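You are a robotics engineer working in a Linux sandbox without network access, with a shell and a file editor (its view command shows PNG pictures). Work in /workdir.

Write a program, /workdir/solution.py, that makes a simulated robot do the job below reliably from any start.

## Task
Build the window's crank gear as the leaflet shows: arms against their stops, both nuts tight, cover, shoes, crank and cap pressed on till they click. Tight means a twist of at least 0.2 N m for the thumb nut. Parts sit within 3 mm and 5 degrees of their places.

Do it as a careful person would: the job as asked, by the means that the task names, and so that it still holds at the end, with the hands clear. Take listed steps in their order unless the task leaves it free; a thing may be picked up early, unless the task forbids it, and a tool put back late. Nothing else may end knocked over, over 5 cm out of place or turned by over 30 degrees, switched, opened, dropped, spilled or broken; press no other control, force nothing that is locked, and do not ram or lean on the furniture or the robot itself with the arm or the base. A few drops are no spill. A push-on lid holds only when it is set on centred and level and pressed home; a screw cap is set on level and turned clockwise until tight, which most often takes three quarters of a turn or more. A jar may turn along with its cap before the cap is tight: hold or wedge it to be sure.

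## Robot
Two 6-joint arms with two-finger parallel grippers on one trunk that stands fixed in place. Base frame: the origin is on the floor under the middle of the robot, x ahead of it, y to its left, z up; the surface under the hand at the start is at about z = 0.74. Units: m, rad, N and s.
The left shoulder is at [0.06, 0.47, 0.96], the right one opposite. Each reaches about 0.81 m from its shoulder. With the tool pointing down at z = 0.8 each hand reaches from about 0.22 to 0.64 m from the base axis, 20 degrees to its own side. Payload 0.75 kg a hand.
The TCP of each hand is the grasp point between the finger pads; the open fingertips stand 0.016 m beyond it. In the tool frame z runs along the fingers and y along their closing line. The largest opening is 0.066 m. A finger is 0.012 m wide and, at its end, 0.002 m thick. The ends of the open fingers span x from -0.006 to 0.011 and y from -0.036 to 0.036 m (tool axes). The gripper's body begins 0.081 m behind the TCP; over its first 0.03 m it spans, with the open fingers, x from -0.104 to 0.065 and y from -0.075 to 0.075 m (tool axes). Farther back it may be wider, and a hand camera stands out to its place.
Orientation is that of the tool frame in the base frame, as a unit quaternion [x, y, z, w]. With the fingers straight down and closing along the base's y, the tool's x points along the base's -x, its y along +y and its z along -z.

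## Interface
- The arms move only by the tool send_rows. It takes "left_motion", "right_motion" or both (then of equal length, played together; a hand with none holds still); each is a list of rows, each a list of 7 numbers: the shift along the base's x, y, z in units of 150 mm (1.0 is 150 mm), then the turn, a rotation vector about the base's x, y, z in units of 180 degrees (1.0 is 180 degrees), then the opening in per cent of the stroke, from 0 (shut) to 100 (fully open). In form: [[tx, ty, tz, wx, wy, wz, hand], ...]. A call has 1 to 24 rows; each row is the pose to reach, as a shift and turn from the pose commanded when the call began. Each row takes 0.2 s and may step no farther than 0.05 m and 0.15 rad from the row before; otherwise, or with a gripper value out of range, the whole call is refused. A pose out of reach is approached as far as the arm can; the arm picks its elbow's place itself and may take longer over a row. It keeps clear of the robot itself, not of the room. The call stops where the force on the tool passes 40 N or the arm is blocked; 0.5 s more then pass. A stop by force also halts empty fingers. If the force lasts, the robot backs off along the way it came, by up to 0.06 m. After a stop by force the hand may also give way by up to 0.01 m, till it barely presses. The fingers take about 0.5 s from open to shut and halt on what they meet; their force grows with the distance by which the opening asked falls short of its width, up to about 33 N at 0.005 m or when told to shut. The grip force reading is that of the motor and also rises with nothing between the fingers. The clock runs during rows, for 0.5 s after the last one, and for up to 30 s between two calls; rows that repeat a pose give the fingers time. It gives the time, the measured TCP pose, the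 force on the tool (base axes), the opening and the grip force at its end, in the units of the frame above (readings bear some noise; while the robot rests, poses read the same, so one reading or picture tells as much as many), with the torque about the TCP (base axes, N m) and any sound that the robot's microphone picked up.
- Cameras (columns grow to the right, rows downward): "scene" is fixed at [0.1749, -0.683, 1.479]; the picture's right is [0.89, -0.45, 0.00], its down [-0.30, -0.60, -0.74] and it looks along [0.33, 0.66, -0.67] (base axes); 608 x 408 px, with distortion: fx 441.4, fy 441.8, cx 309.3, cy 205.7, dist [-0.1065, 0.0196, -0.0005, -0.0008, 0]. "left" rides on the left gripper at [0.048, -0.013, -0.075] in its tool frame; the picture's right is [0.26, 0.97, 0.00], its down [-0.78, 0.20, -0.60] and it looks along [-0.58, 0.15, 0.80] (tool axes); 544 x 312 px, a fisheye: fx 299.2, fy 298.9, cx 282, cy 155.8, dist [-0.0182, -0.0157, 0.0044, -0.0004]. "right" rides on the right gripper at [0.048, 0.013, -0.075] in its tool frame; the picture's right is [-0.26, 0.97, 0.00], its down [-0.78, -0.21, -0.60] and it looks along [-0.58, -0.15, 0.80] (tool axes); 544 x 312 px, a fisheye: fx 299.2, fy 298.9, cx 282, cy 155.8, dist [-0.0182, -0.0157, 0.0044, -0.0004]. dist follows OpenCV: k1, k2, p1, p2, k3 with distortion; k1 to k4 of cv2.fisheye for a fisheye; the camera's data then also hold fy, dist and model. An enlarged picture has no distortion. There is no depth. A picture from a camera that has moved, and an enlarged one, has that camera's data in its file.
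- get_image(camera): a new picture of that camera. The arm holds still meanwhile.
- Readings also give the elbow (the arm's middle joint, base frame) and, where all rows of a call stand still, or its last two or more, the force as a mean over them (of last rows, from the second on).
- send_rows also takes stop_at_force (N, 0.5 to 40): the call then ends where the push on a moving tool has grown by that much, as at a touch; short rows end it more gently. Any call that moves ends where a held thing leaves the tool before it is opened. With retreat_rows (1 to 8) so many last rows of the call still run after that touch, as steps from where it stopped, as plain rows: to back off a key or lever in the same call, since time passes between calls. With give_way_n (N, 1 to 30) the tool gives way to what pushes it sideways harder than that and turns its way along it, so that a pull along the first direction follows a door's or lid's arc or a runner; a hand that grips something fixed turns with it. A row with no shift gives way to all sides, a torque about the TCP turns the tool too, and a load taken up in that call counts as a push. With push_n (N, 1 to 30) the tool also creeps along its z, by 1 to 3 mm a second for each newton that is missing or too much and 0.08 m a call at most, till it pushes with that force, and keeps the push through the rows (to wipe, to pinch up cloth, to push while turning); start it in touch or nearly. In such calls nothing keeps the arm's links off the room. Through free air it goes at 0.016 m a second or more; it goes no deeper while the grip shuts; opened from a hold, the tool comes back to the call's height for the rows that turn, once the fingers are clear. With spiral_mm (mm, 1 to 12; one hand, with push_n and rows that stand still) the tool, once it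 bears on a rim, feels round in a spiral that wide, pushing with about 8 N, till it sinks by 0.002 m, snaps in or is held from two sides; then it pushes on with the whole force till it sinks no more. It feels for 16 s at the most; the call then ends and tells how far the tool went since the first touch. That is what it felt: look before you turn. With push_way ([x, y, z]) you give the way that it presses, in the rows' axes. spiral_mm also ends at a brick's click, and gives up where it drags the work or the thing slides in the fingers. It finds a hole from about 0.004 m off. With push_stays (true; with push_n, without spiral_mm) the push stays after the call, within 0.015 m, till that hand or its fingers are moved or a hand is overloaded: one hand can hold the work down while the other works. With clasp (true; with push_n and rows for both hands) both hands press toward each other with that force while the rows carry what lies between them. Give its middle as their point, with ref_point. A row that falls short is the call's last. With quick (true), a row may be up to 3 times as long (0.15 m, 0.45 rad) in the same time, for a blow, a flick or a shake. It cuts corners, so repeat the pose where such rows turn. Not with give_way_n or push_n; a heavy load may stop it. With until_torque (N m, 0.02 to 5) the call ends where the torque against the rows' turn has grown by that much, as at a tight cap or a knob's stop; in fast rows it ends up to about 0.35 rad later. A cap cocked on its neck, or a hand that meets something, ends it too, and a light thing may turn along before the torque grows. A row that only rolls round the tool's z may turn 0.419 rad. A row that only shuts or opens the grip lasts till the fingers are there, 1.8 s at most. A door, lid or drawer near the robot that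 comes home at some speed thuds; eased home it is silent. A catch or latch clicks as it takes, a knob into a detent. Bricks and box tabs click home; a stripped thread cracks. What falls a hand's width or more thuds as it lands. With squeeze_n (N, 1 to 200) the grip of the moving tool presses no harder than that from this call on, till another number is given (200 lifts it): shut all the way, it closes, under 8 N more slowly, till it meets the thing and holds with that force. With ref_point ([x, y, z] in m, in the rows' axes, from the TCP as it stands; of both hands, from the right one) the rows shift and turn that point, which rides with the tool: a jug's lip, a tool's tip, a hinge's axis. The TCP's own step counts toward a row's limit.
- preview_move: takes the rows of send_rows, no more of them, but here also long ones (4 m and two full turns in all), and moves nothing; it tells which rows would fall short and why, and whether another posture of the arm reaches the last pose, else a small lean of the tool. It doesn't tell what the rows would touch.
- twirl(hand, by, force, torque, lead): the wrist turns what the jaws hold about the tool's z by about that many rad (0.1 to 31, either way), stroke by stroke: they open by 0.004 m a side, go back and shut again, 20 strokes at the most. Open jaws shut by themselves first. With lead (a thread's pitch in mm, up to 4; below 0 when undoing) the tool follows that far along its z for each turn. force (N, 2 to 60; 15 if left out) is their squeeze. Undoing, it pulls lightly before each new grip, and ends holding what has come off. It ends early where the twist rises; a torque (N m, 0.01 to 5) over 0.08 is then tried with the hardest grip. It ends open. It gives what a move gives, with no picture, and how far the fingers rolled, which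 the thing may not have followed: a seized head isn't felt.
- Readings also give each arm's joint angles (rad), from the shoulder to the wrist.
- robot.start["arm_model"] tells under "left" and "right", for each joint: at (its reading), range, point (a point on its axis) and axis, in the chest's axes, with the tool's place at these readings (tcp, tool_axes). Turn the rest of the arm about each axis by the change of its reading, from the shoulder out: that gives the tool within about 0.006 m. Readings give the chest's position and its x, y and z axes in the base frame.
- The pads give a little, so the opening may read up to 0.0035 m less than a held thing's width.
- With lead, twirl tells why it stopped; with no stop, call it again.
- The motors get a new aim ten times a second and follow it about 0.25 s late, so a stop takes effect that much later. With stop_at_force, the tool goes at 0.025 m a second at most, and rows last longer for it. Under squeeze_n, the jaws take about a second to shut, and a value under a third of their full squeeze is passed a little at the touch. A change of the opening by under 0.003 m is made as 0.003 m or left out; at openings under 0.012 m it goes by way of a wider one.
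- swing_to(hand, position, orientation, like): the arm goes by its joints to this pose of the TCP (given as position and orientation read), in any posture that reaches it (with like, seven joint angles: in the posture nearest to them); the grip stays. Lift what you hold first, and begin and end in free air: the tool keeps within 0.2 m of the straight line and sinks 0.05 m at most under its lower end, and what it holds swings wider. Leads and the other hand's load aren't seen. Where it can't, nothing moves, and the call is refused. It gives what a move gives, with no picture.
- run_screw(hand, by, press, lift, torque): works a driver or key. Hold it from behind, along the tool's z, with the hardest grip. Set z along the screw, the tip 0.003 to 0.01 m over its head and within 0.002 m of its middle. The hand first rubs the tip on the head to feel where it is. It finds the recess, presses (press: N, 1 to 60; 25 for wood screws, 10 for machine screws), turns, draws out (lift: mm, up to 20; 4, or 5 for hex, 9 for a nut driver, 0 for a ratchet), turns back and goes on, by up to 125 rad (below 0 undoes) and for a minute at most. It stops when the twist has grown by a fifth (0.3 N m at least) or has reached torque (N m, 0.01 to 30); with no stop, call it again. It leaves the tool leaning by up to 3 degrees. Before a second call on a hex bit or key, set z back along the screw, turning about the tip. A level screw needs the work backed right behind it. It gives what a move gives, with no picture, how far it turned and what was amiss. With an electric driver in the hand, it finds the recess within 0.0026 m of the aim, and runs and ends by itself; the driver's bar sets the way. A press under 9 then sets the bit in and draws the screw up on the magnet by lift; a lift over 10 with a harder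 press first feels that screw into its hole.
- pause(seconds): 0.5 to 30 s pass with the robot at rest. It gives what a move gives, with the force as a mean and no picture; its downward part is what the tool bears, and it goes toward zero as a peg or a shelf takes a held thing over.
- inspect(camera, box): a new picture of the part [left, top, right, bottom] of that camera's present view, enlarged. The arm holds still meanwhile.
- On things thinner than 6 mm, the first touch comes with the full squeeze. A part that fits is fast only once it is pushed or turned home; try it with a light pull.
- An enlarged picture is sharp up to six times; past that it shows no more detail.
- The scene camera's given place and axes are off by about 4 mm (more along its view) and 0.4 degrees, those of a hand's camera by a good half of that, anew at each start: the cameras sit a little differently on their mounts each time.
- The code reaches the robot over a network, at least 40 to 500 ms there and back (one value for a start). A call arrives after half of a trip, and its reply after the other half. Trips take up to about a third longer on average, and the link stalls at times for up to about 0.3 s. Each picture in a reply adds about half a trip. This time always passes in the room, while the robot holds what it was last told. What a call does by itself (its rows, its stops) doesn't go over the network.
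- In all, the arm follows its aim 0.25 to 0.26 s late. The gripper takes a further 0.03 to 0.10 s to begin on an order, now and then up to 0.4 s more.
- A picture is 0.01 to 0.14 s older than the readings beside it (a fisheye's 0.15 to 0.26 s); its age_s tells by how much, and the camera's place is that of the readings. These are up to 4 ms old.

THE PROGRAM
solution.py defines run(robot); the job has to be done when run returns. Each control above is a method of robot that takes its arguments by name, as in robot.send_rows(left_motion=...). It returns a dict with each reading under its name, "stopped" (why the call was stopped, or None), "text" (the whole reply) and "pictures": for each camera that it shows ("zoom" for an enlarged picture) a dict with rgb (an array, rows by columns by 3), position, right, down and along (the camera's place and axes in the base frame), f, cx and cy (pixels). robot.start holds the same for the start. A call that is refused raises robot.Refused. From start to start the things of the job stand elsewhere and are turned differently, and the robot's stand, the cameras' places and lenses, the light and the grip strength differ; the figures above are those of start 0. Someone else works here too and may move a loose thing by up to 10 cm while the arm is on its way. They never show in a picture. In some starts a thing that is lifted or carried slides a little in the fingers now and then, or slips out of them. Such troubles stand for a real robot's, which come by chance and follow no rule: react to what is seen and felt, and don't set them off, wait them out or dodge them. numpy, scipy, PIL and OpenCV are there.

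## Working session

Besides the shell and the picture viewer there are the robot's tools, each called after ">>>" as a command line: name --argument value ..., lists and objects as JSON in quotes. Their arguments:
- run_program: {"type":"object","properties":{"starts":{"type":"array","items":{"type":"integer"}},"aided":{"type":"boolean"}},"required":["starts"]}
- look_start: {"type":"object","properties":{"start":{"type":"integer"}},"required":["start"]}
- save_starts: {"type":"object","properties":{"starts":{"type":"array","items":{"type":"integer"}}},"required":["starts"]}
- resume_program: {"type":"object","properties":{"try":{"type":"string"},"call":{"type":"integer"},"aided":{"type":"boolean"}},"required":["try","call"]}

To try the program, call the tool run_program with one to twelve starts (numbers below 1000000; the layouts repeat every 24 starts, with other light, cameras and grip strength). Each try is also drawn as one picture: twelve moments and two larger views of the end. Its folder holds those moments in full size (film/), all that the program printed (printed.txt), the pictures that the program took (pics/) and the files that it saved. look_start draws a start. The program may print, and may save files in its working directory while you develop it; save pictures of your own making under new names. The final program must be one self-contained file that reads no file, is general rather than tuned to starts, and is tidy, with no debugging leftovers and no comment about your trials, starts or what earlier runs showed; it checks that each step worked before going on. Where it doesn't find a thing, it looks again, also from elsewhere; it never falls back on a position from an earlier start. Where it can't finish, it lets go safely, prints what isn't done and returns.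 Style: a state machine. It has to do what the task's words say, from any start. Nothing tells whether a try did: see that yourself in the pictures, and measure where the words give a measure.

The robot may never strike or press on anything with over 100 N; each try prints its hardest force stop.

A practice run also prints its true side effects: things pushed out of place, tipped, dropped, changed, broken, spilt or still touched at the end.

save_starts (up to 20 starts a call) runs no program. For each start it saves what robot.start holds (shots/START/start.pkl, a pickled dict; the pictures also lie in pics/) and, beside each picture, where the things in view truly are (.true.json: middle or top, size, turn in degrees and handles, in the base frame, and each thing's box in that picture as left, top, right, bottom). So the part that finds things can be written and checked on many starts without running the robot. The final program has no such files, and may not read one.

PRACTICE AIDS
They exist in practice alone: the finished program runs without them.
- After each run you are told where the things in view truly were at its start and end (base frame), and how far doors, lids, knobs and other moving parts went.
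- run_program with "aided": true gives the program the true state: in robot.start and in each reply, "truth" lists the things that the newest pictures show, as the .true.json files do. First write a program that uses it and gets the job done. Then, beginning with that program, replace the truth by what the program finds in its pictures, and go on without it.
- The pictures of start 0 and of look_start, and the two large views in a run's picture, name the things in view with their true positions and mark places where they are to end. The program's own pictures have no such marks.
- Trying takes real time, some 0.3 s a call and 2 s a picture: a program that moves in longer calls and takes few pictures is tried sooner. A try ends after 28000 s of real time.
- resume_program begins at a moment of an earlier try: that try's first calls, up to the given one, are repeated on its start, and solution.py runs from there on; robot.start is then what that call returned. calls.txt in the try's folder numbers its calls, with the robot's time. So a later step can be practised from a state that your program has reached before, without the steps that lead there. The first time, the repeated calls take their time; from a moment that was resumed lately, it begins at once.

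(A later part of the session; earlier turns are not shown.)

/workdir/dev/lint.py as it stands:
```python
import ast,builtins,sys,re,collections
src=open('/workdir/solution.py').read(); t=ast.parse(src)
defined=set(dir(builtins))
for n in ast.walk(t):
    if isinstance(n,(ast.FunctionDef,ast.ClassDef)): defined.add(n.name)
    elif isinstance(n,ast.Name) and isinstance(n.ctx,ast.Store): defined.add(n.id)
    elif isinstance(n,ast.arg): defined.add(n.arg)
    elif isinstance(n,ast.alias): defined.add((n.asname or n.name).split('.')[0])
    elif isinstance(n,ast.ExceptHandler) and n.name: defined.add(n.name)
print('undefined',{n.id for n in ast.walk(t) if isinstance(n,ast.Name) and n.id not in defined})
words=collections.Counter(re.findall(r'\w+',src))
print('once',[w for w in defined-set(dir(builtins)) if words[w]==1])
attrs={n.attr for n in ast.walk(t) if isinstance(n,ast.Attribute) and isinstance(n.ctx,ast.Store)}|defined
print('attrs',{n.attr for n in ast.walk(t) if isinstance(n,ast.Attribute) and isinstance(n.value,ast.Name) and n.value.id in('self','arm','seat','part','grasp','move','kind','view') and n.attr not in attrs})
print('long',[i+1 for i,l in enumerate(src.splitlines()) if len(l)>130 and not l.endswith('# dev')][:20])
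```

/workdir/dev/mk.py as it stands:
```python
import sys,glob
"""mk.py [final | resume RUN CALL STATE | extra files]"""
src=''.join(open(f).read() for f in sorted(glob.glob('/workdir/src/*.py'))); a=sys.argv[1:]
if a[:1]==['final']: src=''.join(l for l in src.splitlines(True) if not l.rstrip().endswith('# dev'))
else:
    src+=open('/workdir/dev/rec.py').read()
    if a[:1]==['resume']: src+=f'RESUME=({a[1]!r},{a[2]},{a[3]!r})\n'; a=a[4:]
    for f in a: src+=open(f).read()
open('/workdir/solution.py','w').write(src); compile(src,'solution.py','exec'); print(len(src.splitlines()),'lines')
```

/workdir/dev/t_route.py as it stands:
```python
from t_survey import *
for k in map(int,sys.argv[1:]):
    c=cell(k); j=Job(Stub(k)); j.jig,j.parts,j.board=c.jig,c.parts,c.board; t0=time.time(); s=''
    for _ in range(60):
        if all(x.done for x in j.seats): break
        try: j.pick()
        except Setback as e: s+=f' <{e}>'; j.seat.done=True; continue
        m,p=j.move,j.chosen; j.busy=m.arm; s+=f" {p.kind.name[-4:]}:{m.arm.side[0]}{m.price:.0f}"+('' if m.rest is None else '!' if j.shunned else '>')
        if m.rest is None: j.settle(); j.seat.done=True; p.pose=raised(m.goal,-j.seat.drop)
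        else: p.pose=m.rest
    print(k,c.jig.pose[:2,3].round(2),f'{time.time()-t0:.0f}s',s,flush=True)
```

```bash
cd /workdir; cp -r src dev/src_ctx13; cat src/j_handling.py
```

```text
# ---------------------------------------------------------------- taking and placing

class Search:
    """Where a hole may be, along and across the tool's heading, after the tries that missed it."""

    def __init__(self):
        ticks = np.arange(-5, 5.1, 0.25) * MM
        self.spots = np.stack(np.meshgrid(ticks, ticks), -1).reshape(-1, 2)
        self.chances = (1 + norm(self.spots / [0.7 * MM, 0.4 * MM]) ** 2 / 4) ** -3

    def miss(self, track):
        track = np.vstack([np.linspace(a, b, 6) for a, b in zip(track, track[1:] + track[-1:])])
        self.chances *= 1 - 0.8 * np.exp(-(norm(self.spots[:, None] - track).min(1) / (0.55 * MM)) ** 4)

    def best(self):
        return self.spots[cv2.GaussianBlur(self.chances.reshape(41, 41), (0, 0), 3, sigmaY=2).argmax()]


class Handler(Cell):
    """Takes parts up and puts them down, by the eye in the hand.

    The part in the hand has a pose in the camera's frame: as it was grasped, and as it was last seen."""

    def __init__(self, robot):
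        super().__init__(robot)
        self.part, self.grasp, self.grasped, self.seen, self.clarity = None, None, None, None, 0

    @property
    def held(self):
        """The held part's pose in the tool's frame."""
        return self.busy.eye() @ self.seen

    def carried(self, q=None):
        return self.busy.tool(q) @ self.held

    def tool_for(self, pose):
        return pose @ inverse(self.held)

    def reach(self, part, move):
        """Brings the fingers to a part that lies where it was last seen. Gives the pose in which they find it."""
        def look(known):
            view = arm.picture()
            fit = locate([view], kind.shape, move.start, part.doubt(0.002, 0.02), self.others(part))
            note("take", view, [(kind, fit.pose)], score=fit.score, twist=fit.twist, swell=fit.swell)  # dev
            if fit.score > 0.4:
                return fit.pose
            if shown_share([view], part, self.others(part)) < 0.25:
                return known
            self.phantoms.append(part)
            raise Setback(f"the {kind.name} is not under the hand")

        arm, grasp, kind = move.arm, move.grasp, part.kind
        self.engage(arm)
        tool, ground, hand = move.start @ grasp.pose, self.terrain(part).ground, np.vstack([grasp.points, arm.camera])
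        clear = max(0, part.points[:, 2].max() - carry(tool, hand)[:, 2].min()) + 0.008
        for back in np.arange(0.035, 0.15, 0.01):
            before = raised(tool, clear + 0.005) @ frame([0, 0, -back])
            points = carry(before, hand)
            if (points[:, 2] > ground(points) - 0.01).all():
                break
        arm.travel(arm.joints(before), grasp.opening)
        pose = look(move.start)
        arm.travel(arm.joints(raised(pose @ grasp.pose, clear)), ground=lambda points: ground(points) - 0.01)
        pose, blocked = look(pose), 0
        for leeway in (1, 1, 1.2, 1.5, 2):
            miss = arm.land(raised(pose @ grasp.pose, grasp.dip))
            blocked += int(miss[2] > 5 * MM) + int(miss[2] > 15 * MM)
            if blocked >= 2:
                break
            if grasp.dip and abs(miss[:3] @ tool[:3, 1]) < 2 * MM:
                arm.glide(pose @ grasp.pose, stride=0.004)
            pose = look(pose)
            miss = gap(arm.tool(), pose @ grasp.pose)[:3] @ rot_z(heading_of(tool))
            note("landed", miss=miss)  # dev
            if (np.abs(miss) < leeway * grasp.leeway).all():
                return pose
        raise Setback(f"the fingers do not get to the {kind.name}")

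    def grab(self, part, move):
        """Closes the fingers on a part."""
        arm, grasp = move.arm, move.grasp
        pose = self.reach(part, move)
        self.upset.add(part.kind)
        arm.grip(0)
        note("closed", width=arm.width, want=grasp.width)  # dev
        if not -4.5 * MM < arm.width - grasp.width < 1.5 * MM or arm.width < 1 * MM:
            raise Setback(f"the fingers missed the {part.kind.name}")
        tool = arm.tool()
        part.pose = frame(tool[:3, 1] * (inverse(grasp.pose) - inverse(tool) @ pose)[1, 3]) @ pose
        self.part, self.grasp, self.clarity = part, grasp, 0.7
        self.seen = self.grasped = inverse(tool @ arm.eye()) @ part.pose
        arm.load, arm.girth, arm.clicks = carry(self.held, part.kind.shape.sample), max(1 * MM, arm.width - 3 * MM), 0

    def take(self, part, move):
        self.grab(part, move)
        move.arm.glide(raised(move.arm.tool(), 0.02), stride=0.01)
        self.study(move.arm.picture())

    def study(self, view):
        """Finds how the part sits in the fingers: as it was grasped, or else as it has slid or pivoted since."""
        kind, tool = self.part.kind, self.busy.tool(view.q)
        guess, toe, axes = view.pose @ self.grasped, carry(tool, TOE), np.kron(np.eye(2), tool[:3, :3])
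        tight = spreads(*[0.0005] * 3, 0.012, 0.012, 0.015 if kind.period_at(guess) else 1e-4)
        loose = axes @ spreads(0.003, 0.0005, 0.003, 0.03, 0.08, 0.03) @ axes.T
        fit = locate([view], kind.shape, guess, tight, pivot=toe)
        tilts = [0] if fit.score > self.clarity - 0.1 else np.arange(-0.6, 0.7, 0.2)
        slid = max((locate([view], kind.shape, about(toe, tilt * tool[:3, 1]) @ guess, loose, pivot=toe) for tilt in tilts),
                   key=lambda f: f.score)
        note("study", view, [(kind, (slid if slid.score > fit.score + 0.08 else fit).pose)], score=fit.score, twist=fit.twist, lscore=slid.score, SLID=gap(slid.pose, guess) if slid.score > fit.score + 0.08 else None, width=self.busy.width)  # dev
        if slid.score > fit.score + 0.08:
            fit, self.grasped = slid, inverse(view.pose) @ slid.pose
        if fit.score < 0.35:
            raise Setback(f"the {kind.name} does not sit in the fingers as it should")
        self.seen, self.part.pose, self.clarity = inverse(view.pose) @ fit.pose, fit.pose, fit.score
        self.busy.load = carry(self.held, kind.shape.sample)

    def bearings(self, view=None):
        """Takes a picture at the jig, for the arm's errors and for the part in the hand."""
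        arm = self.busy
        view = view or arm.picture()
        if self.part:
            self.part.pose = view.pose @ self.seen
        fit = arm.sight(view, *self.jig.body, self.bodies())
        note("sight", view, [(JIG, self.jig.pose)], **(dict(score=fit.score, twist=fit.twist, count=fit.count) if fit else {}))  # dev
        if self.part:
            self.study(view)
        return view

    def entry(self, seat, views, before):
        """How far the way into a seat lies to its side, where the part goes onto a loose one."""
        under, point = seat.guide[0], np.array(seat.guide[1]) * MM
        guide, lever = under.part, under.kind is LEVER
        doubt = level_doubt(3e-4, 3e-4, *((0.003, 0.015) if lever else (0.02, 0.03)))
        foot = guide.pose[:3, 3] - UP * (0.05 if guide.kind is CRANK else 0)
        fit = locate(views, guide.kind.shape, guide.pose, doubt, self.others(guide), foot)
        aside = carry(fit.pose, point) - (self.jig.pose @ (seat if lever else under).pose)[:3, 3]
        note("guide", views[-1], [(guide.kind, fit.pose)], score=fit.score, twist=fit.twist, count=fit.count, aside=aside)  # dev
        return aside * [1, 1, 0] if fit.score > 0.4 else before

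    def descend(self, goal, depth):
        """Lowers the held part along the upright through a pose until it is held up. Gives its height over the pose."""
        arm, before = self.busy, np.inf
        for _ in range(30):
            planned, height = (self.carried(q)[2, 3] - goal[2, 3] for q in (arm.plan, arm.q))
            note("down", planned=planned, off=np.r_[(self.carried()[:3, 3] - goal[:3, 3]) @ rot_z(heading_of(arm.tool())), gap(self.carried(), goal)[3:]], force=arm.force)  # dev
            if height - planned > (3.5 * MM if before - height < 1.2 * MM else 7 * MM) or planned < depth + 0.3 * MM:
                return height
            before = height
            arm.glide(self.tool_for(raised(goal, max(planned - 3.5 * MM, depth))), stride=0.003)
        raise Setback(f"the {self.part.kind.name} cannot be lowered")

    def peck(self, goal, gate, search):
        """Sets the part on the rim just short of the likeliest spot and slides it across. True if it sinks in."""
        arm, turn = self.busy, rot_z(heading_of(self.tool_for(goal)))
        spot, track = search.best(), []
        arm.land(self.tool_for(frame(turn @ [spot[0] - 0.5 * MM, spot[1], gate + 1 * MM]) @ goal), 0.008)
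        for ahead, below in np.array([(-0.5, 2.5), (0, 4.5), (1.5, 5), (3, 5), (4.5, 5)]) * MM:
            track.append((self.carried()[:3, 3] - goal[:3, 3]) @ turn)
            arm.glide(self.tool_for(frame(turn @ [spot[0] + ahead, spot[1], gate - below]) @ goal), stride=0.002)
            place = (self.carried()[:3, 3] - goal[:3, 3]) @ turn
            note("peck", spot=spot, was=track[-1] - [0, 0, gate], now=place - [0, 0, gate], force=arm.force)  # dev
            if place[2] < gate - 2.2 * MM:
                return True
            if place[0] > spot[0] + 1.5 * MM:
                break
        search.miss([p[:2] for p in (*track, place)])
        return False

    def thread(self, seat, goal, gate, depth, views):
        """Brings the held part through one gate and on to a depth, feeling for the hole wherever it is held up."""
        arm, kind, search, aside = self.busy, seat.kind, Search(), np.zeros(3)
        for twist in 2 * (0, 0, 0.1, -0.1, 0):
            aim, guided = goal @ frame(axes=rot_z(twist * (kind is SPINDLE))), seat.guide and gate == seat.gates[0]
            if guided:
                arm.glide(self.tool_for(frame(aside + UP * (gate + 0.013)) @ aim), stride=0.01)
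            views.append(self.bearings())
            aside = self.entry(seat, views, aside) if guided else np.zeros(3)
            if self.peck(frame(aside) @ aim, gate, search):
                if not guided or kind is SHOE:
                    aim = frame([*self.carried()[:2, 3], aim[2, 3]], aim[:3, :3])
                height = self.descend(aim, depth)
                if height < max(depth + 4 * MM, seat.drop + 2.5 * MM, 10.5 * MM * (not seat.fast)):
                    return height
                if height < gate - 4 * MM:
                    search, gate = Search(), height
            views = []
        raise Setback(f"the {kind.name} does not go in")

    def insert(self, seat, goal):
        """Carries the held part to its seat and brings it down there. Gives the height at which it comes to rest."""
        arm = self.busy
        arm.travel(arm.joints(self.tool_for(raised(goal, seat.gates[0] + 0.026))), ground=self.terrain(self.part).ground)
        views = [self.bearings()]
        if not seat.guide:
            arm.glide(self.tool_for(raised(goal, seat.gates[0] + 0.013)), stride=0.015)
        for gate, depth in zip(seat.gates, [*(seat.gates[1:] + 0.011), seat.drop - 6 * MM]):
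            height = self.thread(seat, goal, gate, depth, views)
        return height

    def drop_load(self):
        """Notes that the hand no longer holds the part."""
        self.part.pose = self.carried()
        self.part, self.busy.load, self.busy.girth = None, np.empty((0, 3)), -np.inf

    def withdraw(self, part, opening):
        """Stops pushing, sets the fingers and lifts them clear of a part."""
        arm = self.busy
        arm.ease()
        clear = part.points[:, 2].max() - arm.lowest(arm.q) + 0.008
        arm.glide(raised(arm.tool(), max(clear, 0.008)), opening=opening, stride=0.01)

    def let_go(self, pushing=False):
        """Lets the part go, if need be while it is still being pushed, and takes the fingers away."""
        part = self.part
        self.drop_load()
        if pushing:
            self.busy.grip(self.grasp.release)
        self.withdraw(part, self.grasp.release)

    def lay_over(self):
        """Lays a toothed arm that stands on its gear down flat, letting it pivot between the fingers."""
        arm, pose, tool = self.busy, self.carried(), self.busy.tool()
        foot, fall = carry(pose, [-26 * MM, 0, 0]), np.arctan2(pose[2, 0], pose[2, 2]) * pose[:3, 1]
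        path = []
        for share in np.linspace(0, 1, 41):
            pinch = carry(about(foot, share * fall), carry(tool, PINCH)) - 5 * MM * UP
            axes = rot(share * lean_of(tool) * tool[:3, 1]) @ tool[:3, :3]
            path.append(arm.joints(frame([*pinch[:2], max(pinch[2], TABLE + 6 * MM)], axes) @ frame(-PINCH)))
        if not arm.follow(path, stride=0.006):
            raise Setback("the toothed arm does not lie down")
        self.seen = inverse(arm.tool() @ arm.eye()) @ about(foot, fall) @ pose
        note("laid", off=gap(arm.tool(), arm.tool(arm.plan)), force=arm.force, width=arm.width)  # dev

    def set_down(self, goal, rest):
        """Carries the held part to a free place and sets it down there, so that it comes to lie as at a rest."""
        arm, part = self.busy, self.part
        arm.travel(arm.joints(self.tool_for(raised(goal, 0.018))), ground=self.terrain(part).ground)
        self.study(arm.picture())
        arm.land(self.tool_for(raised(goal, 2 * MM)), 0.008)
        if self.descend(goal, -4 * MM) > 5 * MM:
            raise Setback(f"something lies where the {part.kind.name} was to be set down")
        if part.kind is LEVER and goal[2, 0] > 0.9:
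            self.lay_over()
        self.let_go()
        part.pose = frame([*part.pose[:2, 3], rest[2, 3]], rest[:3, :3])

    def put_back(self, tool):
        """Lowers the held part under a pose of the tool until it is held up, and lets it go whatever happens."""
        arm = self.busy
        with contextlib.suppress(Setback):
            arm.travel(arm.joints(raised(tool, 0.02)), ground=self.terrain(self.part).ground)
        with contextlib.suppress(Setback):
            self.descend(self.carried(arm.plan), TABLE - 0.006 - arm.lowest(arm.plan))
        self.let_go()


# ---------------------------------------------------------------- making fast

PITCH, THREAD = 1.25 * MM, 7.5 * MM      # a thumb nut starts so high over its seat
SNUG, TIGHT = 0.15, 0.3                  # N m beyond the arm's own friction


class Fitter(Handler):
    """Checks, presses, screws and aligns the parts that are on the jig."""

    def examine(self, part, doubt, pivot, near=False):
        """Where a part on the jig is within a doubt, seen from where the hand is or else from a new viewpoint; or None."""
        for swing in (None, 0, 0.6, -0.6)[not near:]:
            view = self.busy.picture() if swing is None else self.view_of(part.middle, 0.2, 0.2, swing)
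            if view:
                fit = locate([self.bearings(view)], *part.body, doubt, self.others(part), pivot)
                misfit = colour_misfit([view], Part(part.kind, fit.pose))
                note("check", view, [(part.kind, fit.pose)], score=fit.score, twist=fit.twist, misfit=misfit)  # dev
                if fit.score > 0.45 and not 4 < misfit < np.inf:
                    return fit.pose
        return None

    def swing_of(self, seat, pose):
        """The pivot of a toothed arm, its shoe or the crank, and the turn about it that is missing at this pose."""
        here = inverse(self.jig.pose) @ pose
        if seat.kind is CRANK:
            return (self.jig.pose @ seat.pose)[:3, 3], wrap(yaw_of(seat.pose) - yaw_of(here))
        lever = seat if seat.kind is LEVER else seat.guide[0]
        end = carry(here, [ARM_PIN * MM * (seat is lever), 0, 0])
        return (self.jig.pose @ lever.pose)[:3, 3], np.sign(end[0]) * (STOPPED - end[1] / MM) / ARM_PIN

    def swing(self, seat, beyond=1.3):
        """Turns the crank in the hand the way it should point, or a toothed arm till it bears on its stop."""
        arm = self.busy
        arm.ease()
        pivot, turn = self.swing_of(seat, self.carried())
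        if seat.kind is not CRANK:
            turn -= np.sign(seat.pose[0, 3]) * np.radians(beyond)
        arm.glide(about(pivot, turn * UP) @ arm.tool(), stride=0.001)
        note("swing", turn=float(turn), left=float(self.swing_of(seat, self.carried())[1]))  # dev

    def snap(self, goal):
        """Presses the held part home where it stands."""
        self.busy.press(self.tool_for(frame(self.carried()[:3, 3], goal[:3, :3])), (8, 11, 14, 16))

    def snap_centred(self, goal):
        """Presses home a held part that has play and clicks only in the middle, setting it there anew for each try."""
        arm, aim = self.busy, raised(goal, 1 * MM)
        for leeway in (1 * MM, 0, 0, 0):
            for _ in range(4):
                if arm.clicks or norm(gap(self.carried(), aim) * [1, 1, 0.3, 0, 0, 0.05]) < leeway:
                    break
                arm.land(self.tool_for(aim), 0.004)
                note("centre", off=gap(self.carried(), goal))  # dev
                leeway = max(leeway + 0.2 * MM, 1 * MM)
            arm.press(self.tool_for(frame([*aim[:2, 3], self.carried()[2, 3]], aim[:3, :3])), (8, 11, 14, 17, 20, 23))
            if arm.clicks or arm.pops:
                break
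            aside = np.clip(-0.5 * gap(self.carried(), goal)[:2], -0.7 * MM, 0.7 * MM)
            aim = frame([*aside, 1 * MM]) @ goal
            self.study(arm.picture())

    def press_home(self, part, move):
        """Presses on a part with the fingertips. True if it clicks."""
        arm = move.arm
        pose = self.reach(part, move)
        arm.clicks = 0
        arm.press(pose @ move.grasp.pose, (5, 10, 15, 19, 23, 27, 31, 35))
        arm.glide(raised(arm.tool(), 0.02), stride=0.01)
        return arm.clicks > 0

    def strokes(self, nut, counts):
        """The move and the falling headings with which a nut is best turned, in strokes of about so many tenths of a rad."""
        terrain, headings, found = self.terrain(nut), -np.arange(-np.pi, np.pi, 0.1), []
        poses = np.array([frame(nut.pose[:3, 3], rot_z(heading)) for heading in headings])
        for grasp in nudges_of(NUT):
            for arm, prices in zip(self.arms, tool_prices(self.arms, poses @ grasp.pose, grasp, terrain, 0.01)):
                for count in counts:
                    runs = np.lib.stride_tricks.sliding_window_view(prices, count)
                    totals = runs.mean(1) + 0.3 * runs.max(1) + (80 + 70 * lean_of(grasp.pose) ** 2) / count
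                    first = totals.argmin()
                    move = Move(arm, grasp, poses[first], None, totals[first] + (arm is not self.busy))
                    found.append((move, headings[first:first + count]))
        move, headings = min(found, key=lambda entry: entry[0].price)
        note("range", side=move.arm.side, lo=float(headings[-1]), hi=float(headings[0]), lean=float(np.degrees(lean_of(move.grasp.pose))), price=float(move.price))  # dev
        if move.price > NEVER / 4:
            raise Setback("the fingers have no room to turn the thumb nut")
        return move, headings

    def turn(self, nut, grasp, first, last, opening):
        """Sets the fingers and takes them round a nut from one heading to another.

        Gives the twist that the arm then feels, or None where the stroke was cut short."""
        arm, place = self.busy, nut.pose[:3, 3]
        headings = np.linspace(first, last, 2 + int(abs(first - last) / 0.05))
        went = arm.follow([arm.joints(frame(place, rot_z(heading)) @ grasp.pose) for heading in headings], opening)
        twist = arm.torque[2] + np.cross(arm.tool()[:3, 3] - place, arm.force)[2]
        note("turn", to=float(last), off=gap(arm.tool(), arm.tool(arm.plan))[[0, 1, 2, 5]], twist=float(twist), tq=float(arm.torque[2]), f=arm.force, width=arm.width)  # dev
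        if opening == 0 and abs(arm.width - grasp.width) > 4.5 * MM:
            raise Setback("the fingers lost the thumb nut")
        if opening > 0 and not went:
            raise Setback("the open fingers do not get round the thumb nut")
        return twist if went else None

    def turn_back(self, nut, grasp, last, first):
        """Opens the fingers and takes them back round a nut for a new stroke."""
        self.turn(nut, grasp, last, first, grasp.release)
        start = frame(nut.pose[:3, 3], rot_z(first)) @ grasp.pose
        if norm(gap(self.busy.tool(), start)[:3]) > 2.5 * MM:
            self.busy.land(start, 0.004)

    def gauge(self, nut, goal):
        """How high a nut stands over its seat, as a new picture shows it."""
        view = self.bearings()
        fit = locate([view], *nut.body, level_doubt(3e-4, 0.002, 0.005, 1e-4), self.others(nut))
        note("height", view, [(nut.kind, fit.pose)], score=fit.score, twist=fit.twist, height=fit.pose[2, 3] - goal[2, 3])  # dev
        if fit.score < 0.4:
            raise Setback("the thumb nut is not between the fingers")
        nut.pose = raised(goal, fit.pose[2, 3] - goal[2, 3])
        return fit.pose[2, 3] - goal[2, 3]

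    def run_down(self, nut, goal):
        """Turns a nut down its thread in long strokes until it nearly bears."""
        move, headings = self.strokes(nut, (28, 24, 20, 16, 12, 8))
        self.reach(nut, move)
        height = self.gauge(nut, goal)
        for _ in range(12):
            before = height
            for _ in range(3):
                span = min(headings[0] - headings[-1], WHOLE * (height - 0.4 * MM) / PITCH)
                if span > 0.3:
                    self.turn(nut, move.grasp, headings[0], headings[0] - span, 0)
                    height -= PITCH * span / WHOLE
                    nut.pose = raised(goal, height)
                    self.turn_back(nut, move.grasp, headings[0] - span, headings[0])
            expected, height = before - height, self.gauge(nut, goal)
            if height < 0.7 * MM:
                return self.withdraw(nut, move.grasp.release)
            if before - height < 0.3 * expected - 0.2 * MM:
                break
        raise Setback("the thumb nut does not go down its thread")

    def tighten(self, nut, goal):
        """Turns a nut in short steps until it is tight, or is snug and the fingers slide round it again and again."""
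        move, headings = self.strokes(nut, (13,))
        marks, grasp = headings[::3], move.grasp
        self.reach(nut, move)
        self.gauge(nut, goal)
        friction = [self.turn(nut, grasp, a, b, grasp.release) for a, b in zip(marks, marks[1:])]
        last, peaks_felt = marks[-1], []
        for _ in range(12):
            self.turn_back(nut, grasp, last, marks[0])
            twists = [0]
            for first, last, idle in zip(marks, marks[1:], friction):
                twist = self.turn(nut, grasp, first, last, 0)
                twists.append(0 if twist is None else twist - idle)
                if twist is None or twists[-1] > TIGHT or twists[-2] > SNUG:
                    break
            note("tighten", twists=[round(float(t), 2) for t in twists[1:]])  # dev
            peaks_felt.append(max(twists))
            if peaks_felt[-1] > TIGHT or sum(peak > SNUG for peak in peaks_felt) == 4:
                self.busy.ease()
                self.busy.grip(grasp.release)
                if self.gauge(nut, goal) > 0.7 * MM:
                    break
                return self.withdraw(nut, grasp.release)
        raise Setback("the thumb nut does not get tight")
```

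```bash
cd /workdir; ls runs | tail -5; grep -n "" runs/030_start18/notes.txt | sed -n 1,60p | cut -c1-220; sed -n 215,236p runs/030_start18/calls.txt | cut -c1-250
```

```text
026_start23
027_start23
028_start18
029_start21
030_start18
1:171 @recover
2:173 @choose
3:173 @search
4:176 343s review kind=collar score=0.81 poorest=0.73 twist=[-1.1 -0.2 0.4 0.5 0.8 0.0]
5:176 343s review kind=spacer ring score=0.27 poorest=0.24 twist=[3.4 3.5 0.4 -0.6 0.3 0.0]
6:176 343s scan found=[('spacer ring', 0.61), ('spacer ring', 0.56), ('toothed arm', 0.46)]
7:176 @choose
8:176 @verify
9:178 376s spot score=0.76 poorest=0.71 twist=[0.7 1.1 -1.0 0.7 0.3 -0.0] misfit=0.91 ev=[98] flip=False
10:178 @choose
11:178 @verify
12:180 379s spot score=0.51 poorest=0.47 twist=[1.3 0.2 -0.7 -10.0 64.2 25.7] misfit=1.00 ev=[78] flip=False
13:180 @choose
14:180 @pick
15:180 @look
16:182 395s spot score=0.54 poorest=0.45 twist=[-1.0 0.1 -0.7 8.2 -47.8 -23.0] misfit=0.95 ev=[94] flip=False
17:182 395s review kind=thumb nut score=0.88 poorest=0.85 twist=[0.0 0.4 0.2 -0.5 -0.5 0.0]
18:182 395s review kind=spacer ring score=0.76 poorest=0.75 twist=[-0.5 -0.7 -0.2 1.1 0.2 -0.0]
19:182 395s ===== kind=toothed arm moves=[('right', 15.5), ('mat', 0)] lean=55.96
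20:182 @fetch
21:185 412s take score=0.65 twist=[-1.4 -0.6 -0.9 -6.0 15.8 -4.1] swell=-0.1m
22:187 414s take score=0.63 twist=[-1.4 -1.0 0.0 -4.2 9.2 2.4] swell=0.2m
23:192 421s take score=0.73 twist=[-1.5 -1.0 -0.2 -7.0 19.3 0.8] swell=0.1m
24:192 421s landed miss=[0.7 0.7 2.5]
25:197 429s take score=0.72 twist=[-1.5 -1.3 -0.2 -7.8 19.5 0.9] swell=0.2m
26:197 429s landed miss=[0.8 1.3 2.4]
27:202 438s take score=0.72 twist=[-1.7 -1.0 -0.1 -6.8 18.7 0.7] swell=0.1m
28:202 438s landed miss=[0.7 0.3 2.8]
29:207 446s take score=0.74 twist=[-1.8 -1.2 0.0 -7.1 18.7 0.9] swell=0.2m
30:207 446s landed miss=[0.9 1.1 2.5]
31:212 454s take score=0.74 twist=[-2.1 -0.7 -0.3 -4.8 15.6 2.5] swell=-0.1m
32:212 454s landed miss=[0.7 1.4 2.4]
33:213 456s closed width=[18.7] want=18.3m
34:215 458s study score=0.52 twist=[0.8 -0.2 0.4 -16.3 6.7 -20.6] lscore=0.72 SLID=[1.0 -2.6 -0.3 17.2 37.0 -8.5] width=[18.7]
35:215 @hand_on
36:217 463s study score=0.60 twist=[0.5 -0.2 0.1 -2.4 -1.5 41.1] lscore=0.61 width=[18.7]
37:221 472s down planned=2.0m off=[0.7 1.1 1.1 0.4 5.2 -3.4] force=[1.4 1.4 1.0]
38:222 473s down planned=-1.5m off=[0.2 -0.2 1.2 -4.2 -1.7 6.9] force=[-0.7 -0.8 5.6]
39:223 475s down planned=-4.0m off=[-0.2 -0.8 1.2 -3.9 -6.4 6.3] force=[-0.5 0.0 9.1]
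40:224 479s event text=['stopped in row 19 (right hand): the held thing left the tool; the commanded pose is now the measured one']
41:225 480s SETBACK text=what the right hand held has slipped out
42:225 @recover
43:227 @choose
44:227 @search
45:230 490s review kind=shoe score=0.81 poorest=0.80 twist=[0.8 0.5 -0.2 0.1 -1.4 0.0]
46:230 490s review kind=spacer ring score=0.81 poorest=0.80 twist=[-0.8 -0.1 -0.5 0.3 -0.2 -0.0]
47:230 490s scan found=[('toothed arm', 0.59), ('toothed arm', 0.59), ('toothed arm', 0.43)]
48:230 @choose
49:230 @verify
50:232 522s spot score=0.42 poorest=0.23 twist=[-6.5 -9.6 -2.0 172.1 0.8 -119.7] misfit=1.54 ev=[37] flip=False
51:232 522s scan found=[('toothed arm', 0.62)]
52:232 @choose
53:232 @verify
54:234 531s spot score=0.60 poorest=0.56 twist=[-1.0 -0.4 -1.2 4.8 -2.0 2.1] misfit=0.86 ev=[127] flip=False
55:234 @choose
56:234 @align
57:238 546s sight 
58:238 546s check score=0.61 twist=[0.6 -0.2 -0.0 -1.5 -3.2 2.0] misfit=0.17
59:238 546s align kind=toothed arm turn=2.08 seen=True
60:242 560s take score=0.77 twist=[-1.0 0.6 -0.5 2.6 -3.6 -1.6] swell=-0.8m
215 457.7 s get_image
216 463.4 s send_rows
217 463.6 s get_image
218 466.5 s send_rows
219 468.6 s send_rows
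220 470.1 s send_rows
221 471.6 s send_rows
222 473.1 s send_rows
223 474.6 s send_rows
224 479.0 s send_rows
225 479.9 s swing_to
226 481.4 s send_rows
227 483.5 s send_rows
228 485.2 s send_rows
229 489.8 s send_rows
230 489.9 s get_image
231 521.7 s send_rows
232 521.9 s get_image
233 531.0 s send_rows
234 531.2 s get_image
235 537.3 s send_rows
236 543.0 s send_rows
```

```bash
cd /workdir; cat src/f_arm.py
```

```text
# ---------------------------------------------------------------- the arms

UPPER_ARM, FOREARM, HAND = np.array([0.05955, 0, 0.3]), 0.3, 0.2
LOWEST = np.array([-1.5, -1.2, 0.38, -1.9, 0.3, -2.9])
HIGHEST = np.array([1.5, 1.21, 2.55, 1.9, 2.12, 2.9])
OVERRUN = np.array([0.05, 0.02, 0.05, 0.05, 0.05, 0.05])
DOWN = np.diag([-1.0, 1, -1])
STROKE = 0.066
TOE = np.array([6, 0, 15]) * MM         # where the line through the pads' contacts leaves the fingertips
SAG = np.array([0, -27, -10, 0, -6, 0]) * 1e-3          # rad by which a joint rests off its aim at full reach
SLACK = np.array([5, 13.5, 7.5, 3, 3, 3]) * 1e-3        # rad by which a moving joint trails its aim
STIFFNESS = np.array([60, 230, 240, 35, 80, 20])        # N m per rad
CRUISE = TABLE + 0.115
BODY_FRONT, BODY_TOP = 0.187, 0.94


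def chain(q):
    """The tool's frame as seen from the shoulder, with the joints' axes and a point on each."""
    upper = rot_z(q[0]) @ rot_y(q[1])
    fore = upper @ rot_y(q[2])
    rolled = fore @ rot_z(q[3])
    tool = rolled @ rot_y(q[4]) @ rot_z(q[5])
    elbow = upper @ UPPER_ARM
    wrist = elbow + FOREARM * fore[:, 2]
    axes = np.array([UP, upper[:, 1], upper[:, 1], fore[:, 2], rolled[:, 1], tool[:, 2]])
    return frame(wrist + HAND * tool[:, 2], tool), axes, np.array([0 * UP, 0 * UP, elbow, wrist, wrist, wrist])


def jacobian(q, point=None):
    tool, axes, points = chain(q)
    return np.r_[np.cross(axes, (tool[:3, 3] if point is None else point) - points).T, axes.T]


def unchain(T):
    """The joint angles for tool frames seen from the shoulder; the arm is stretched where they are too far."""
    x, y, z = np.moveaxis(T[..., :3, 3] - HAND * T[..., :3, 2], -1, 0)
    upper, crook = norm(UPPER_ARM), np.arctan2(UPPER_ARM[0], UPPER_ARM[2])
    bend = np.arccos(np.clip((x * x + y * y + z * z - upper ** 2 - FOREARM ** 2) / (2 * upper * FOREARM), -1, 1))
    waist = np.arctan2(y, x)
    pitch = np.arctan2(np.hypot(x, y), z) - np.arctan2(FOREARM * np.sin(bend), upper + FOREARM * np.cos(bend)) + bend
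    M = Rotation.from_euler("ZY", np.stack([waist, pitch], -1).reshape(-1, 2)).as_matrix()
    M = np.swapaxes(M, 1, 2).reshape(T[..., :3, :3].shape) @ T[..., :3, :3]
    return np.stack([waist, pitch - bend - crook, bend + crook, np.arctan2(M[..., 1, 2], M[..., 0, 2]),
                     np.arccos(np.clip(M[..., 2, 2], -1, 1)), np.arctan2(M[..., 2, 1], -M[..., 2, 0])], -1)


def weight_on(q):
    """The arm's own weight on each joint, as a share of that at full reach."""
    tool, axes, points = chain(q)
    arms = [(1.0, 0.6 * points[2], 2), (0.75, (points[2] + points[3]) / 2, 3), (0.85, points[3] + 0.07 * tool[:3, 2], 5)]
    torque = sum(mass * (np.cross(place - points, -UP) * axes).sum(1) * (np.arange(6) < n) for mass, place, n in arms)
    return torque / [1, 1.04, 0.4, 0.06, 0.06, 1]


def usable(q, beyond=0):
    return ((q >= LOWEST - 2.5 * beyond) & (q <= HIGHEST + beyond)).all(-1)


def heading_of(tool):
    return np.arctan2(-tool[0, 1], tool[1, 1])


def near_body(points):
    return ((points[..., 0] < BODY_FRONT) & (points[..., 2] < BODY_TOP)).any(-1)


def attitude(heading, lean):
    """Tool axes that close level and across the heading, with the fingers leaning along it."""
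    return rot_z(heading) @ rot_y(-lean) @ DOWN


class Setback(Exception):
    """A step did not go as planned."""


class Arm:
    """One arm with its readings, its aim, and what the pictures have shown of its errors."""

    # joint offsets, bending under the arm's weight, the shoulder's place and the camera's place on the hand
    ERRORS = np.r_[0.015, 0.018, 0.018, 0.05, 0.04, 0.05, 0.008, 0.008, 0.008,
                   [0.006] * 3, [0.007] * 3, [0.003] * 3, [0.004] * 3]
    DRIFT = np.r_[[0.0006] * 3, [0.0016] * 3, [0] * 3, [0.0003] * 3, [0] * 9]

    def __init__(self, robot, side):
        self.robot, self.side, self.outward = robot, side, 1 if side == "left" else -1
        self.signs = np.array([-1, 1, 1, -1, 1, -1]) if side == "left" else np.ones(6)
        start = robot.start
        self.shoulder = frame(np.round(np.add(start["chest position"], start["arm_model"][side]["point"][1]), 3))
        self.errors, self.doubt = np.zeros(len(self.ERRORS)), spreads(*self.ERRORS)
        self.aim, self.plan, self.lead, self.bias = None, None, np.zeros(6), np.zeros(6)
        self.opening, self.clicks, self.pops = STROKE, 0, 0
        self.camera, self.load, self.girth = camera_points(self.outward), np.empty((0, 3)), -np.inf
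        self.read(start)
        self.mount = inverse(self.shoulder @ chain(self.q)[0]) @ View(start["pictures"][side]).pose

    def call(self, control, **arguments):
        """Uses one of the robot's controls, and listens meanwhile for snaps that take, pop open or fall back in."""
        try:
            reply = getattr(self.robot, control)(**arguments)
        except self.robot.Refused as refusal:
            raise Setback(f"the {self.side} arm refuses: {refusal}") from refusal
        heard = " ".join(line for line in reply.get("text", "").splitlines() if line.startswith("heard"))
        for sound in re.findall("pop|snap|click", heard):
            if sound == "pop":
                self.pops += 1
            elif self.pops:
                self.pops -= 1
            else:
                self.clicks += 1
        return reply

    def read(self, reply):
        """Takes the joint angles from a reply, made finer by the tool's place."""
        def own(name):
            return np.array(reply[f"{self.side}_{name}"], float)

        q = np.delete(own("joint angles"), 2) * self.signs
        rest = own("position") - (self.shoulder @ chain(q)[0])[:3, 3]
        J = jacobian(q)[:3]
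        self.q = q + J.T @ np.linalg.solve(J @ J.T + 0.01 * np.eye(3), rest)
        self.width, self.force, self.torque = own("gripper_width"), own("contact_force"), own("wrist_torque")

    def bends(self, q, errors):
        bends = errors[:6].copy()
        bends[[1, 2, 4]] += errors[6:9] * weight_on(q)[[1, 2, 4]]
        return bends

    def tool(self, q=None, errors=None):
        """Where the tool truly is at these joint readings."""
        q, errors = self.q if q is None else q, self.errors if errors is None else errors
        return nudged(self.shoulder, errors[9:15]) @ chain(q + self.bends(q, errors))[0]

    def eye(self, errors=None):
        """The hand camera's frame in the tool's."""
        return nudged(self.mount, (self.errors if errors is None else errors)[15:])

    def joints(self, tool):
        """The joint readings at which the tool truly has this pose (or these poses)."""
        q = unchain(inverse(nudged(self.shoulder, self.errors[9:15])) @ tool)
        return q - (self.bends(q - self.errors[:6], self.errors) if q.ndim == 1 else self.errors[:6])

    def sight(self, view, shape, pose=None, others=()):
        """Learns the arm's errors from where a known shape shows: at a pose in the room, or else on the hand."""
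        def seen(errors):
            anchor = self.tool(view.q) if pose is None else self.tool(view.q, errors)
            return gap(view.pose @ inverse(anchor @ self.eye(errors)) @ frame(pivot), frame(pivot))

        view.pose = self.tool(view.q) @ self.eye()
        pivot = view.pose[:3, 3]
        J = np.array([seen(self.errors + 1e-6 * e) for e in np.eye(len(self.errors))]).T / 1e-6
        doubt = self.doubt if pose is None else self.doubt + spreads(*self.DRIFT)
        prior = J @ doubt @ J.T + (spreads(*[4e-4] * 6) if pose is None else spreads(*[1e-5] * 6))
        fit = locate([view], shape, self.tool(view.q) if pose is None else pose, prior, others, pivot)
        if fit.score > 0.55 and fit.count > (25 if pose is None else 90):
            gain = doubt @ J.T @ np.linalg.inv(prior)
            self.errors = self.errors + gain @ fit.twist
            self.doubt = doubt + gain @ (fit.doubt - prior) @ gain.T
            view.pose = self.tool(view.q) @ self.eye()
            return fit
        return None

    def picture(self):
        view = View(self.call("get_image", camera=self.side)["pictures"][self.side])
        self.q = view.q = unchain(inverse(self.shoulder) @ view.pose @ inverse(self.mount))
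        view.pose = self.tool() @ self.eye()
        view.blockers = [(finger_shape(self.width), inverse(self.eye()))]
        return view

    def wake(self):
        """Gives the arm an aim that is known."""
        aim = self.q + SAG * weight_on(self.q)
        tool = self.shoulder @ chain(aim)[0]
        self.aim, self.plan, self.lead, self.bias = aim, self.q, np.zeros(6), np.zeros(6)
        self.read(self.call("swing_to", hand=self.side, position=tool[:3, 3].tolist(),
                            orientation=Rotation.from_matrix(tool[:3, :3]).as_quat().tolist(),
                            like=np.insert(aim * self.signs, 2, 0).tolist()))

    def send(self, aims, opening=None):
        """Sets the fingers and then plays joint aims as rows. False where a stop ended them early."""
        if opening not in (None, self.opening):
            self.opening, aims = float(opening), [self.aim, *aims]
        for first in range(0, len(aims), 24):
            before, batch = chain(self.aim)[0], aims[first:first + 24]
            rows = [[*(gap(chain(aim)[0], before) / np.repeat([0.15, np.pi], 3)).tolist(), 100 * (self.opening / STROKE)]
                    for aim in batch]
            reply = self.call("send_rows", **{f"{self.side}_motion": rows})
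            self.read(reply)
            self.aim = np.array(batch[-1])
            stopped = reply["stopped"] or "out of reach" in reply["text"]
            if stopped:
                self.wake()
            if self.width < self.girth:
                raise Setback(f"what the {self.side} hand held has slipped out")
            if stopped:
                return False
        return True

    def follow(self, path, opening=None, stride=0.044, push=np.zeros(6)):
        """Goes through joint readings; each joint's aim leads by its sag, by its friction and by a wrench to exert."""
        aims = [self.aim, self.aim]
        for q in path:
            self.lead, self.plan = np.clip(self.lead + 10 * (q - self.plan), -SLACK, SLACK), q
            aims.append(q + SAG * weight_on(q) + self.lead + self.bias)
        if push.any():
            aims[-1] = aims[-1] + jacobian(self.plan, carry(chain(self.plan)[0], TOE)).T @ push / STIFFNESS
        if not self.send(paced(aims, stride), opening):
            return False
        if np.abs(self.q - self.plan).max() > 0.25:
            self.wake()
            return False
        return True

    def grip(self, opening):
        return self.send([self.aim], opening)

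    def line(self, start, goal):
        """Joint readings along the straight way between two poses of the tool, as far as it can be gone."""
        twist = gap(goal, start)
        count = 1 + int(max(norm(twist[:3]) / 0.003, norm(twist[3:]) / 0.03))
        path = (self.joints(nudged(start, twist * k / count)) for k in range(1, count + 1))
        return list(itertools.takewhile(lambda q: usable(q, OVERRUN), path))

    def glide(self, goal, **options):
        return self.follow(self.line(self.tool(self.plan), goal), **options)

    def extent(self, q):
        """Points on the hand and its load."""
        return carry(self.tool(q), np.vstack([hand_points(STROKE), self.camera, self.load]))

    def lowest(self, q):
        return self.extent(q)[:, 2].min()

    def travel(self, goal, opening=None, ground=None):
        """Goes straight up, over the ground's heights or else over everything, and straight down to these joint readings."""
        path = np.linspace(self.plan, goal, 2 + int(np.abs(goal - self.plan).max() / 0.04))
        tools = np.array([self.tool(q) for q in path])
        lifts = np.array([((ground(X) if ground else CRUISE) - X[:, 2]).max() for X in map(self.extent, path)])
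        fixed = [0, -1] if ground else slice(None)
        lifts[fixed] = np.maximum(lifts[fixed], 0)
        along = np.r_[0, np.cumsum(norm(np.diff(tools[:, :2, 3], axis=0)))]
        heights = (tools[:, 2, 3] + lifts - np.abs(along[:, None] - along)).max(1)
        heights = np.minimum(np.maximum.accumulate(heights), np.maximum.accumulate(heights[::-1])[::-1])
        above = [raised(tool, height - tool[2, 3]) for tool, height in zip(tools, heights)]
        up, on = self.line(tools[0], above[0]), [*map(self.joints, above), *self.line(tools[-1], above[-1])[::-1], goal]
        legs = [(up, None), (on, opening)] if len(up) > 1 and opening not in (None, self.opening) else [(up + on, opening)]
        self.bias = np.zeros(6)
        for way, width in legs:
            if not self.follow(np.clip(way, LOWEST - 0.1, HIGHEST + OVERRUN), width, 0.03 if ground else 0.044):
                raise Setback(f"the {self.side} arm was stopped on its way")

    def park(self):
        self.travel(np.array([1.4 * self.outward, -0.3, 1.95, 0, 1.3, 0]))

    def funnel(self, goal):
        """The way down to a pose, by height, on which every joint keeps turning one way and so lands evenly."""
        end = self.joints(goal)
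        rates = (self.joints(raised(goal, 0.005)) - end) / 0.005
        rates += np.array([0, 0.5, -1, 0, 0.5, 0]) * max(0, rates[2] + 1.5)
        least = np.array([0.25, 0, 0, 0.7, 0.7, 0.7])
        choices = np.where(np.abs(rates) < least, least * list(itertools.product((1, -1), repeat=6)), rates)
        rates = choices[norm((choices - rates) @ jacobian(end).T * [1, 1, 0.3, 0.03, 0.03, 0.03]).argmin()]
        return lambda height: end + rates * height

    def land(self, goal, top=0.012):
        """Comes down the funnel to a pose, making up on the way for what the joints fall short."""
        way = self.funnel(goal)
        went = self.glide(self.tool(way(top + 0.004)), stride=0.012)
        for height, gain in ((0.6 * top, 0.6), (0.25 * top, 0.4), (0, 0)):
            if not went or gap(self.tool(), self.tool(self.plan))[2] > 0.015:
                break
            went = self.follow(np.linspace(self.plan, way(height), 6)[1:], stride=0.004)
            self.bias += gain * np.clip(self.plan - self.q, -0.012, 0.012)
        return gap(self.tool(), goal)

    def ease(self):
        """Stops pushing, wherever the arm has got to."""
        self.plan, self.lead, self.bias = self.q, np.zeros(6), np.zeros(6)
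        self.follow([self.q])

    def press(self, tool, forces):
        """Pushes straight down under a pose of the tool, with one force after another, until something clicks."""
        aside, self.bias = np.zeros(3), np.zeros(6)
        for force in forces:
            if self.clicks or self.pops:
                break
            miss = gap(tool, self.tool())[:3]
            aside = np.clip(aside + 0.5 * miss * [1, 1, 0], -0.004, 0.004)
            self.plan = self.joints(frame(aside - miss * UP) @ tool)
            went = self.follow([self.plan], stride=0.003, push=np.r_[-force * UP, 0, 0, 0])
            note("press", want=force, off=gap(self.tool(), tool), force=self.force, clicks=self.clicks)  # dev
            if not went or norm(gap(tool, self.tool())[:3] * [1, 1, 0.5]) > 0.006:
                break
        self.ease()


def paced(aims, stride):
    """Rows along the joint aims that start and end gently and are at most a stride long."""
    corners = np.array(aims)
    dense = np.vstack([np.linspace(a, b, 2 + int(np.abs(b - a).max() / 0.1))[:-1] for a, b in zip(corners, corners[1:])]
                      + [corners[-1]])
    tools = [chain(q)[0] for q in dense]
    steps = np.array([gap(b, a) for a, b in zip(tools, tools[1:])])
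    cost = np.max([norm(steps[:, :3]) / stride, norm(steps[:, 3:]) / min(0.14, 12 * stride),
                   np.abs(np.diff(dense, axis=0)).max(1) / 0.2], 0)
    along = np.r_[0, np.cumsum(cost + 1e-9)]
    speeds = np.r_[0.5, np.ones(int(np.ceil(max(0, along[-1] - 1.3)))), 0.6, 0.2]
    marks = np.r_[np.cumsum(speeds) / speeds.sum(), 1] * along[-1]
    return np.stack([np.interp(marks, along, dense[:, j]) for j in range(6)], 1)
```

```bash
cd /workdir; python dev/mk.py final; python dev/lint.py 2>&1 | tail -30; wc -l solution.py; cd dev; timeout 200 python t_route.py 0 7 2>&1 | tail -30 | cut -c1-200
```

```text
2490 lines
undefined set()
once []
attrs set()
long [361, 640, 2201, 2314]
2490 solution.py
0 [ 0.53 -0.03] 45s  ring:l3 hing:l3 hing:r3  arm:r1>  arm:l5  arm:r2 ring:r3 ring:r2 ndle:l4 late:r7  nut:l1  nut:r2 llar:l3 over:r3 shoe:r1> shoe:l2 shoe:r2 rank:l1> rank:r3 cap:l2
7 [0.53 0.06] 60s  ring:l7! ring:l0 hing:l2 hing:l2  arm:r7  arm:r0>  arm:l2 ring:r5 ring:l2 ndle:l0 late:l5  nut:l1  nut:l0 llar:l1 over:l2 shoe:r3 shoe:r0> shoe:l1 rank:l3> rank:l8> rank:l1 <no cap 
```

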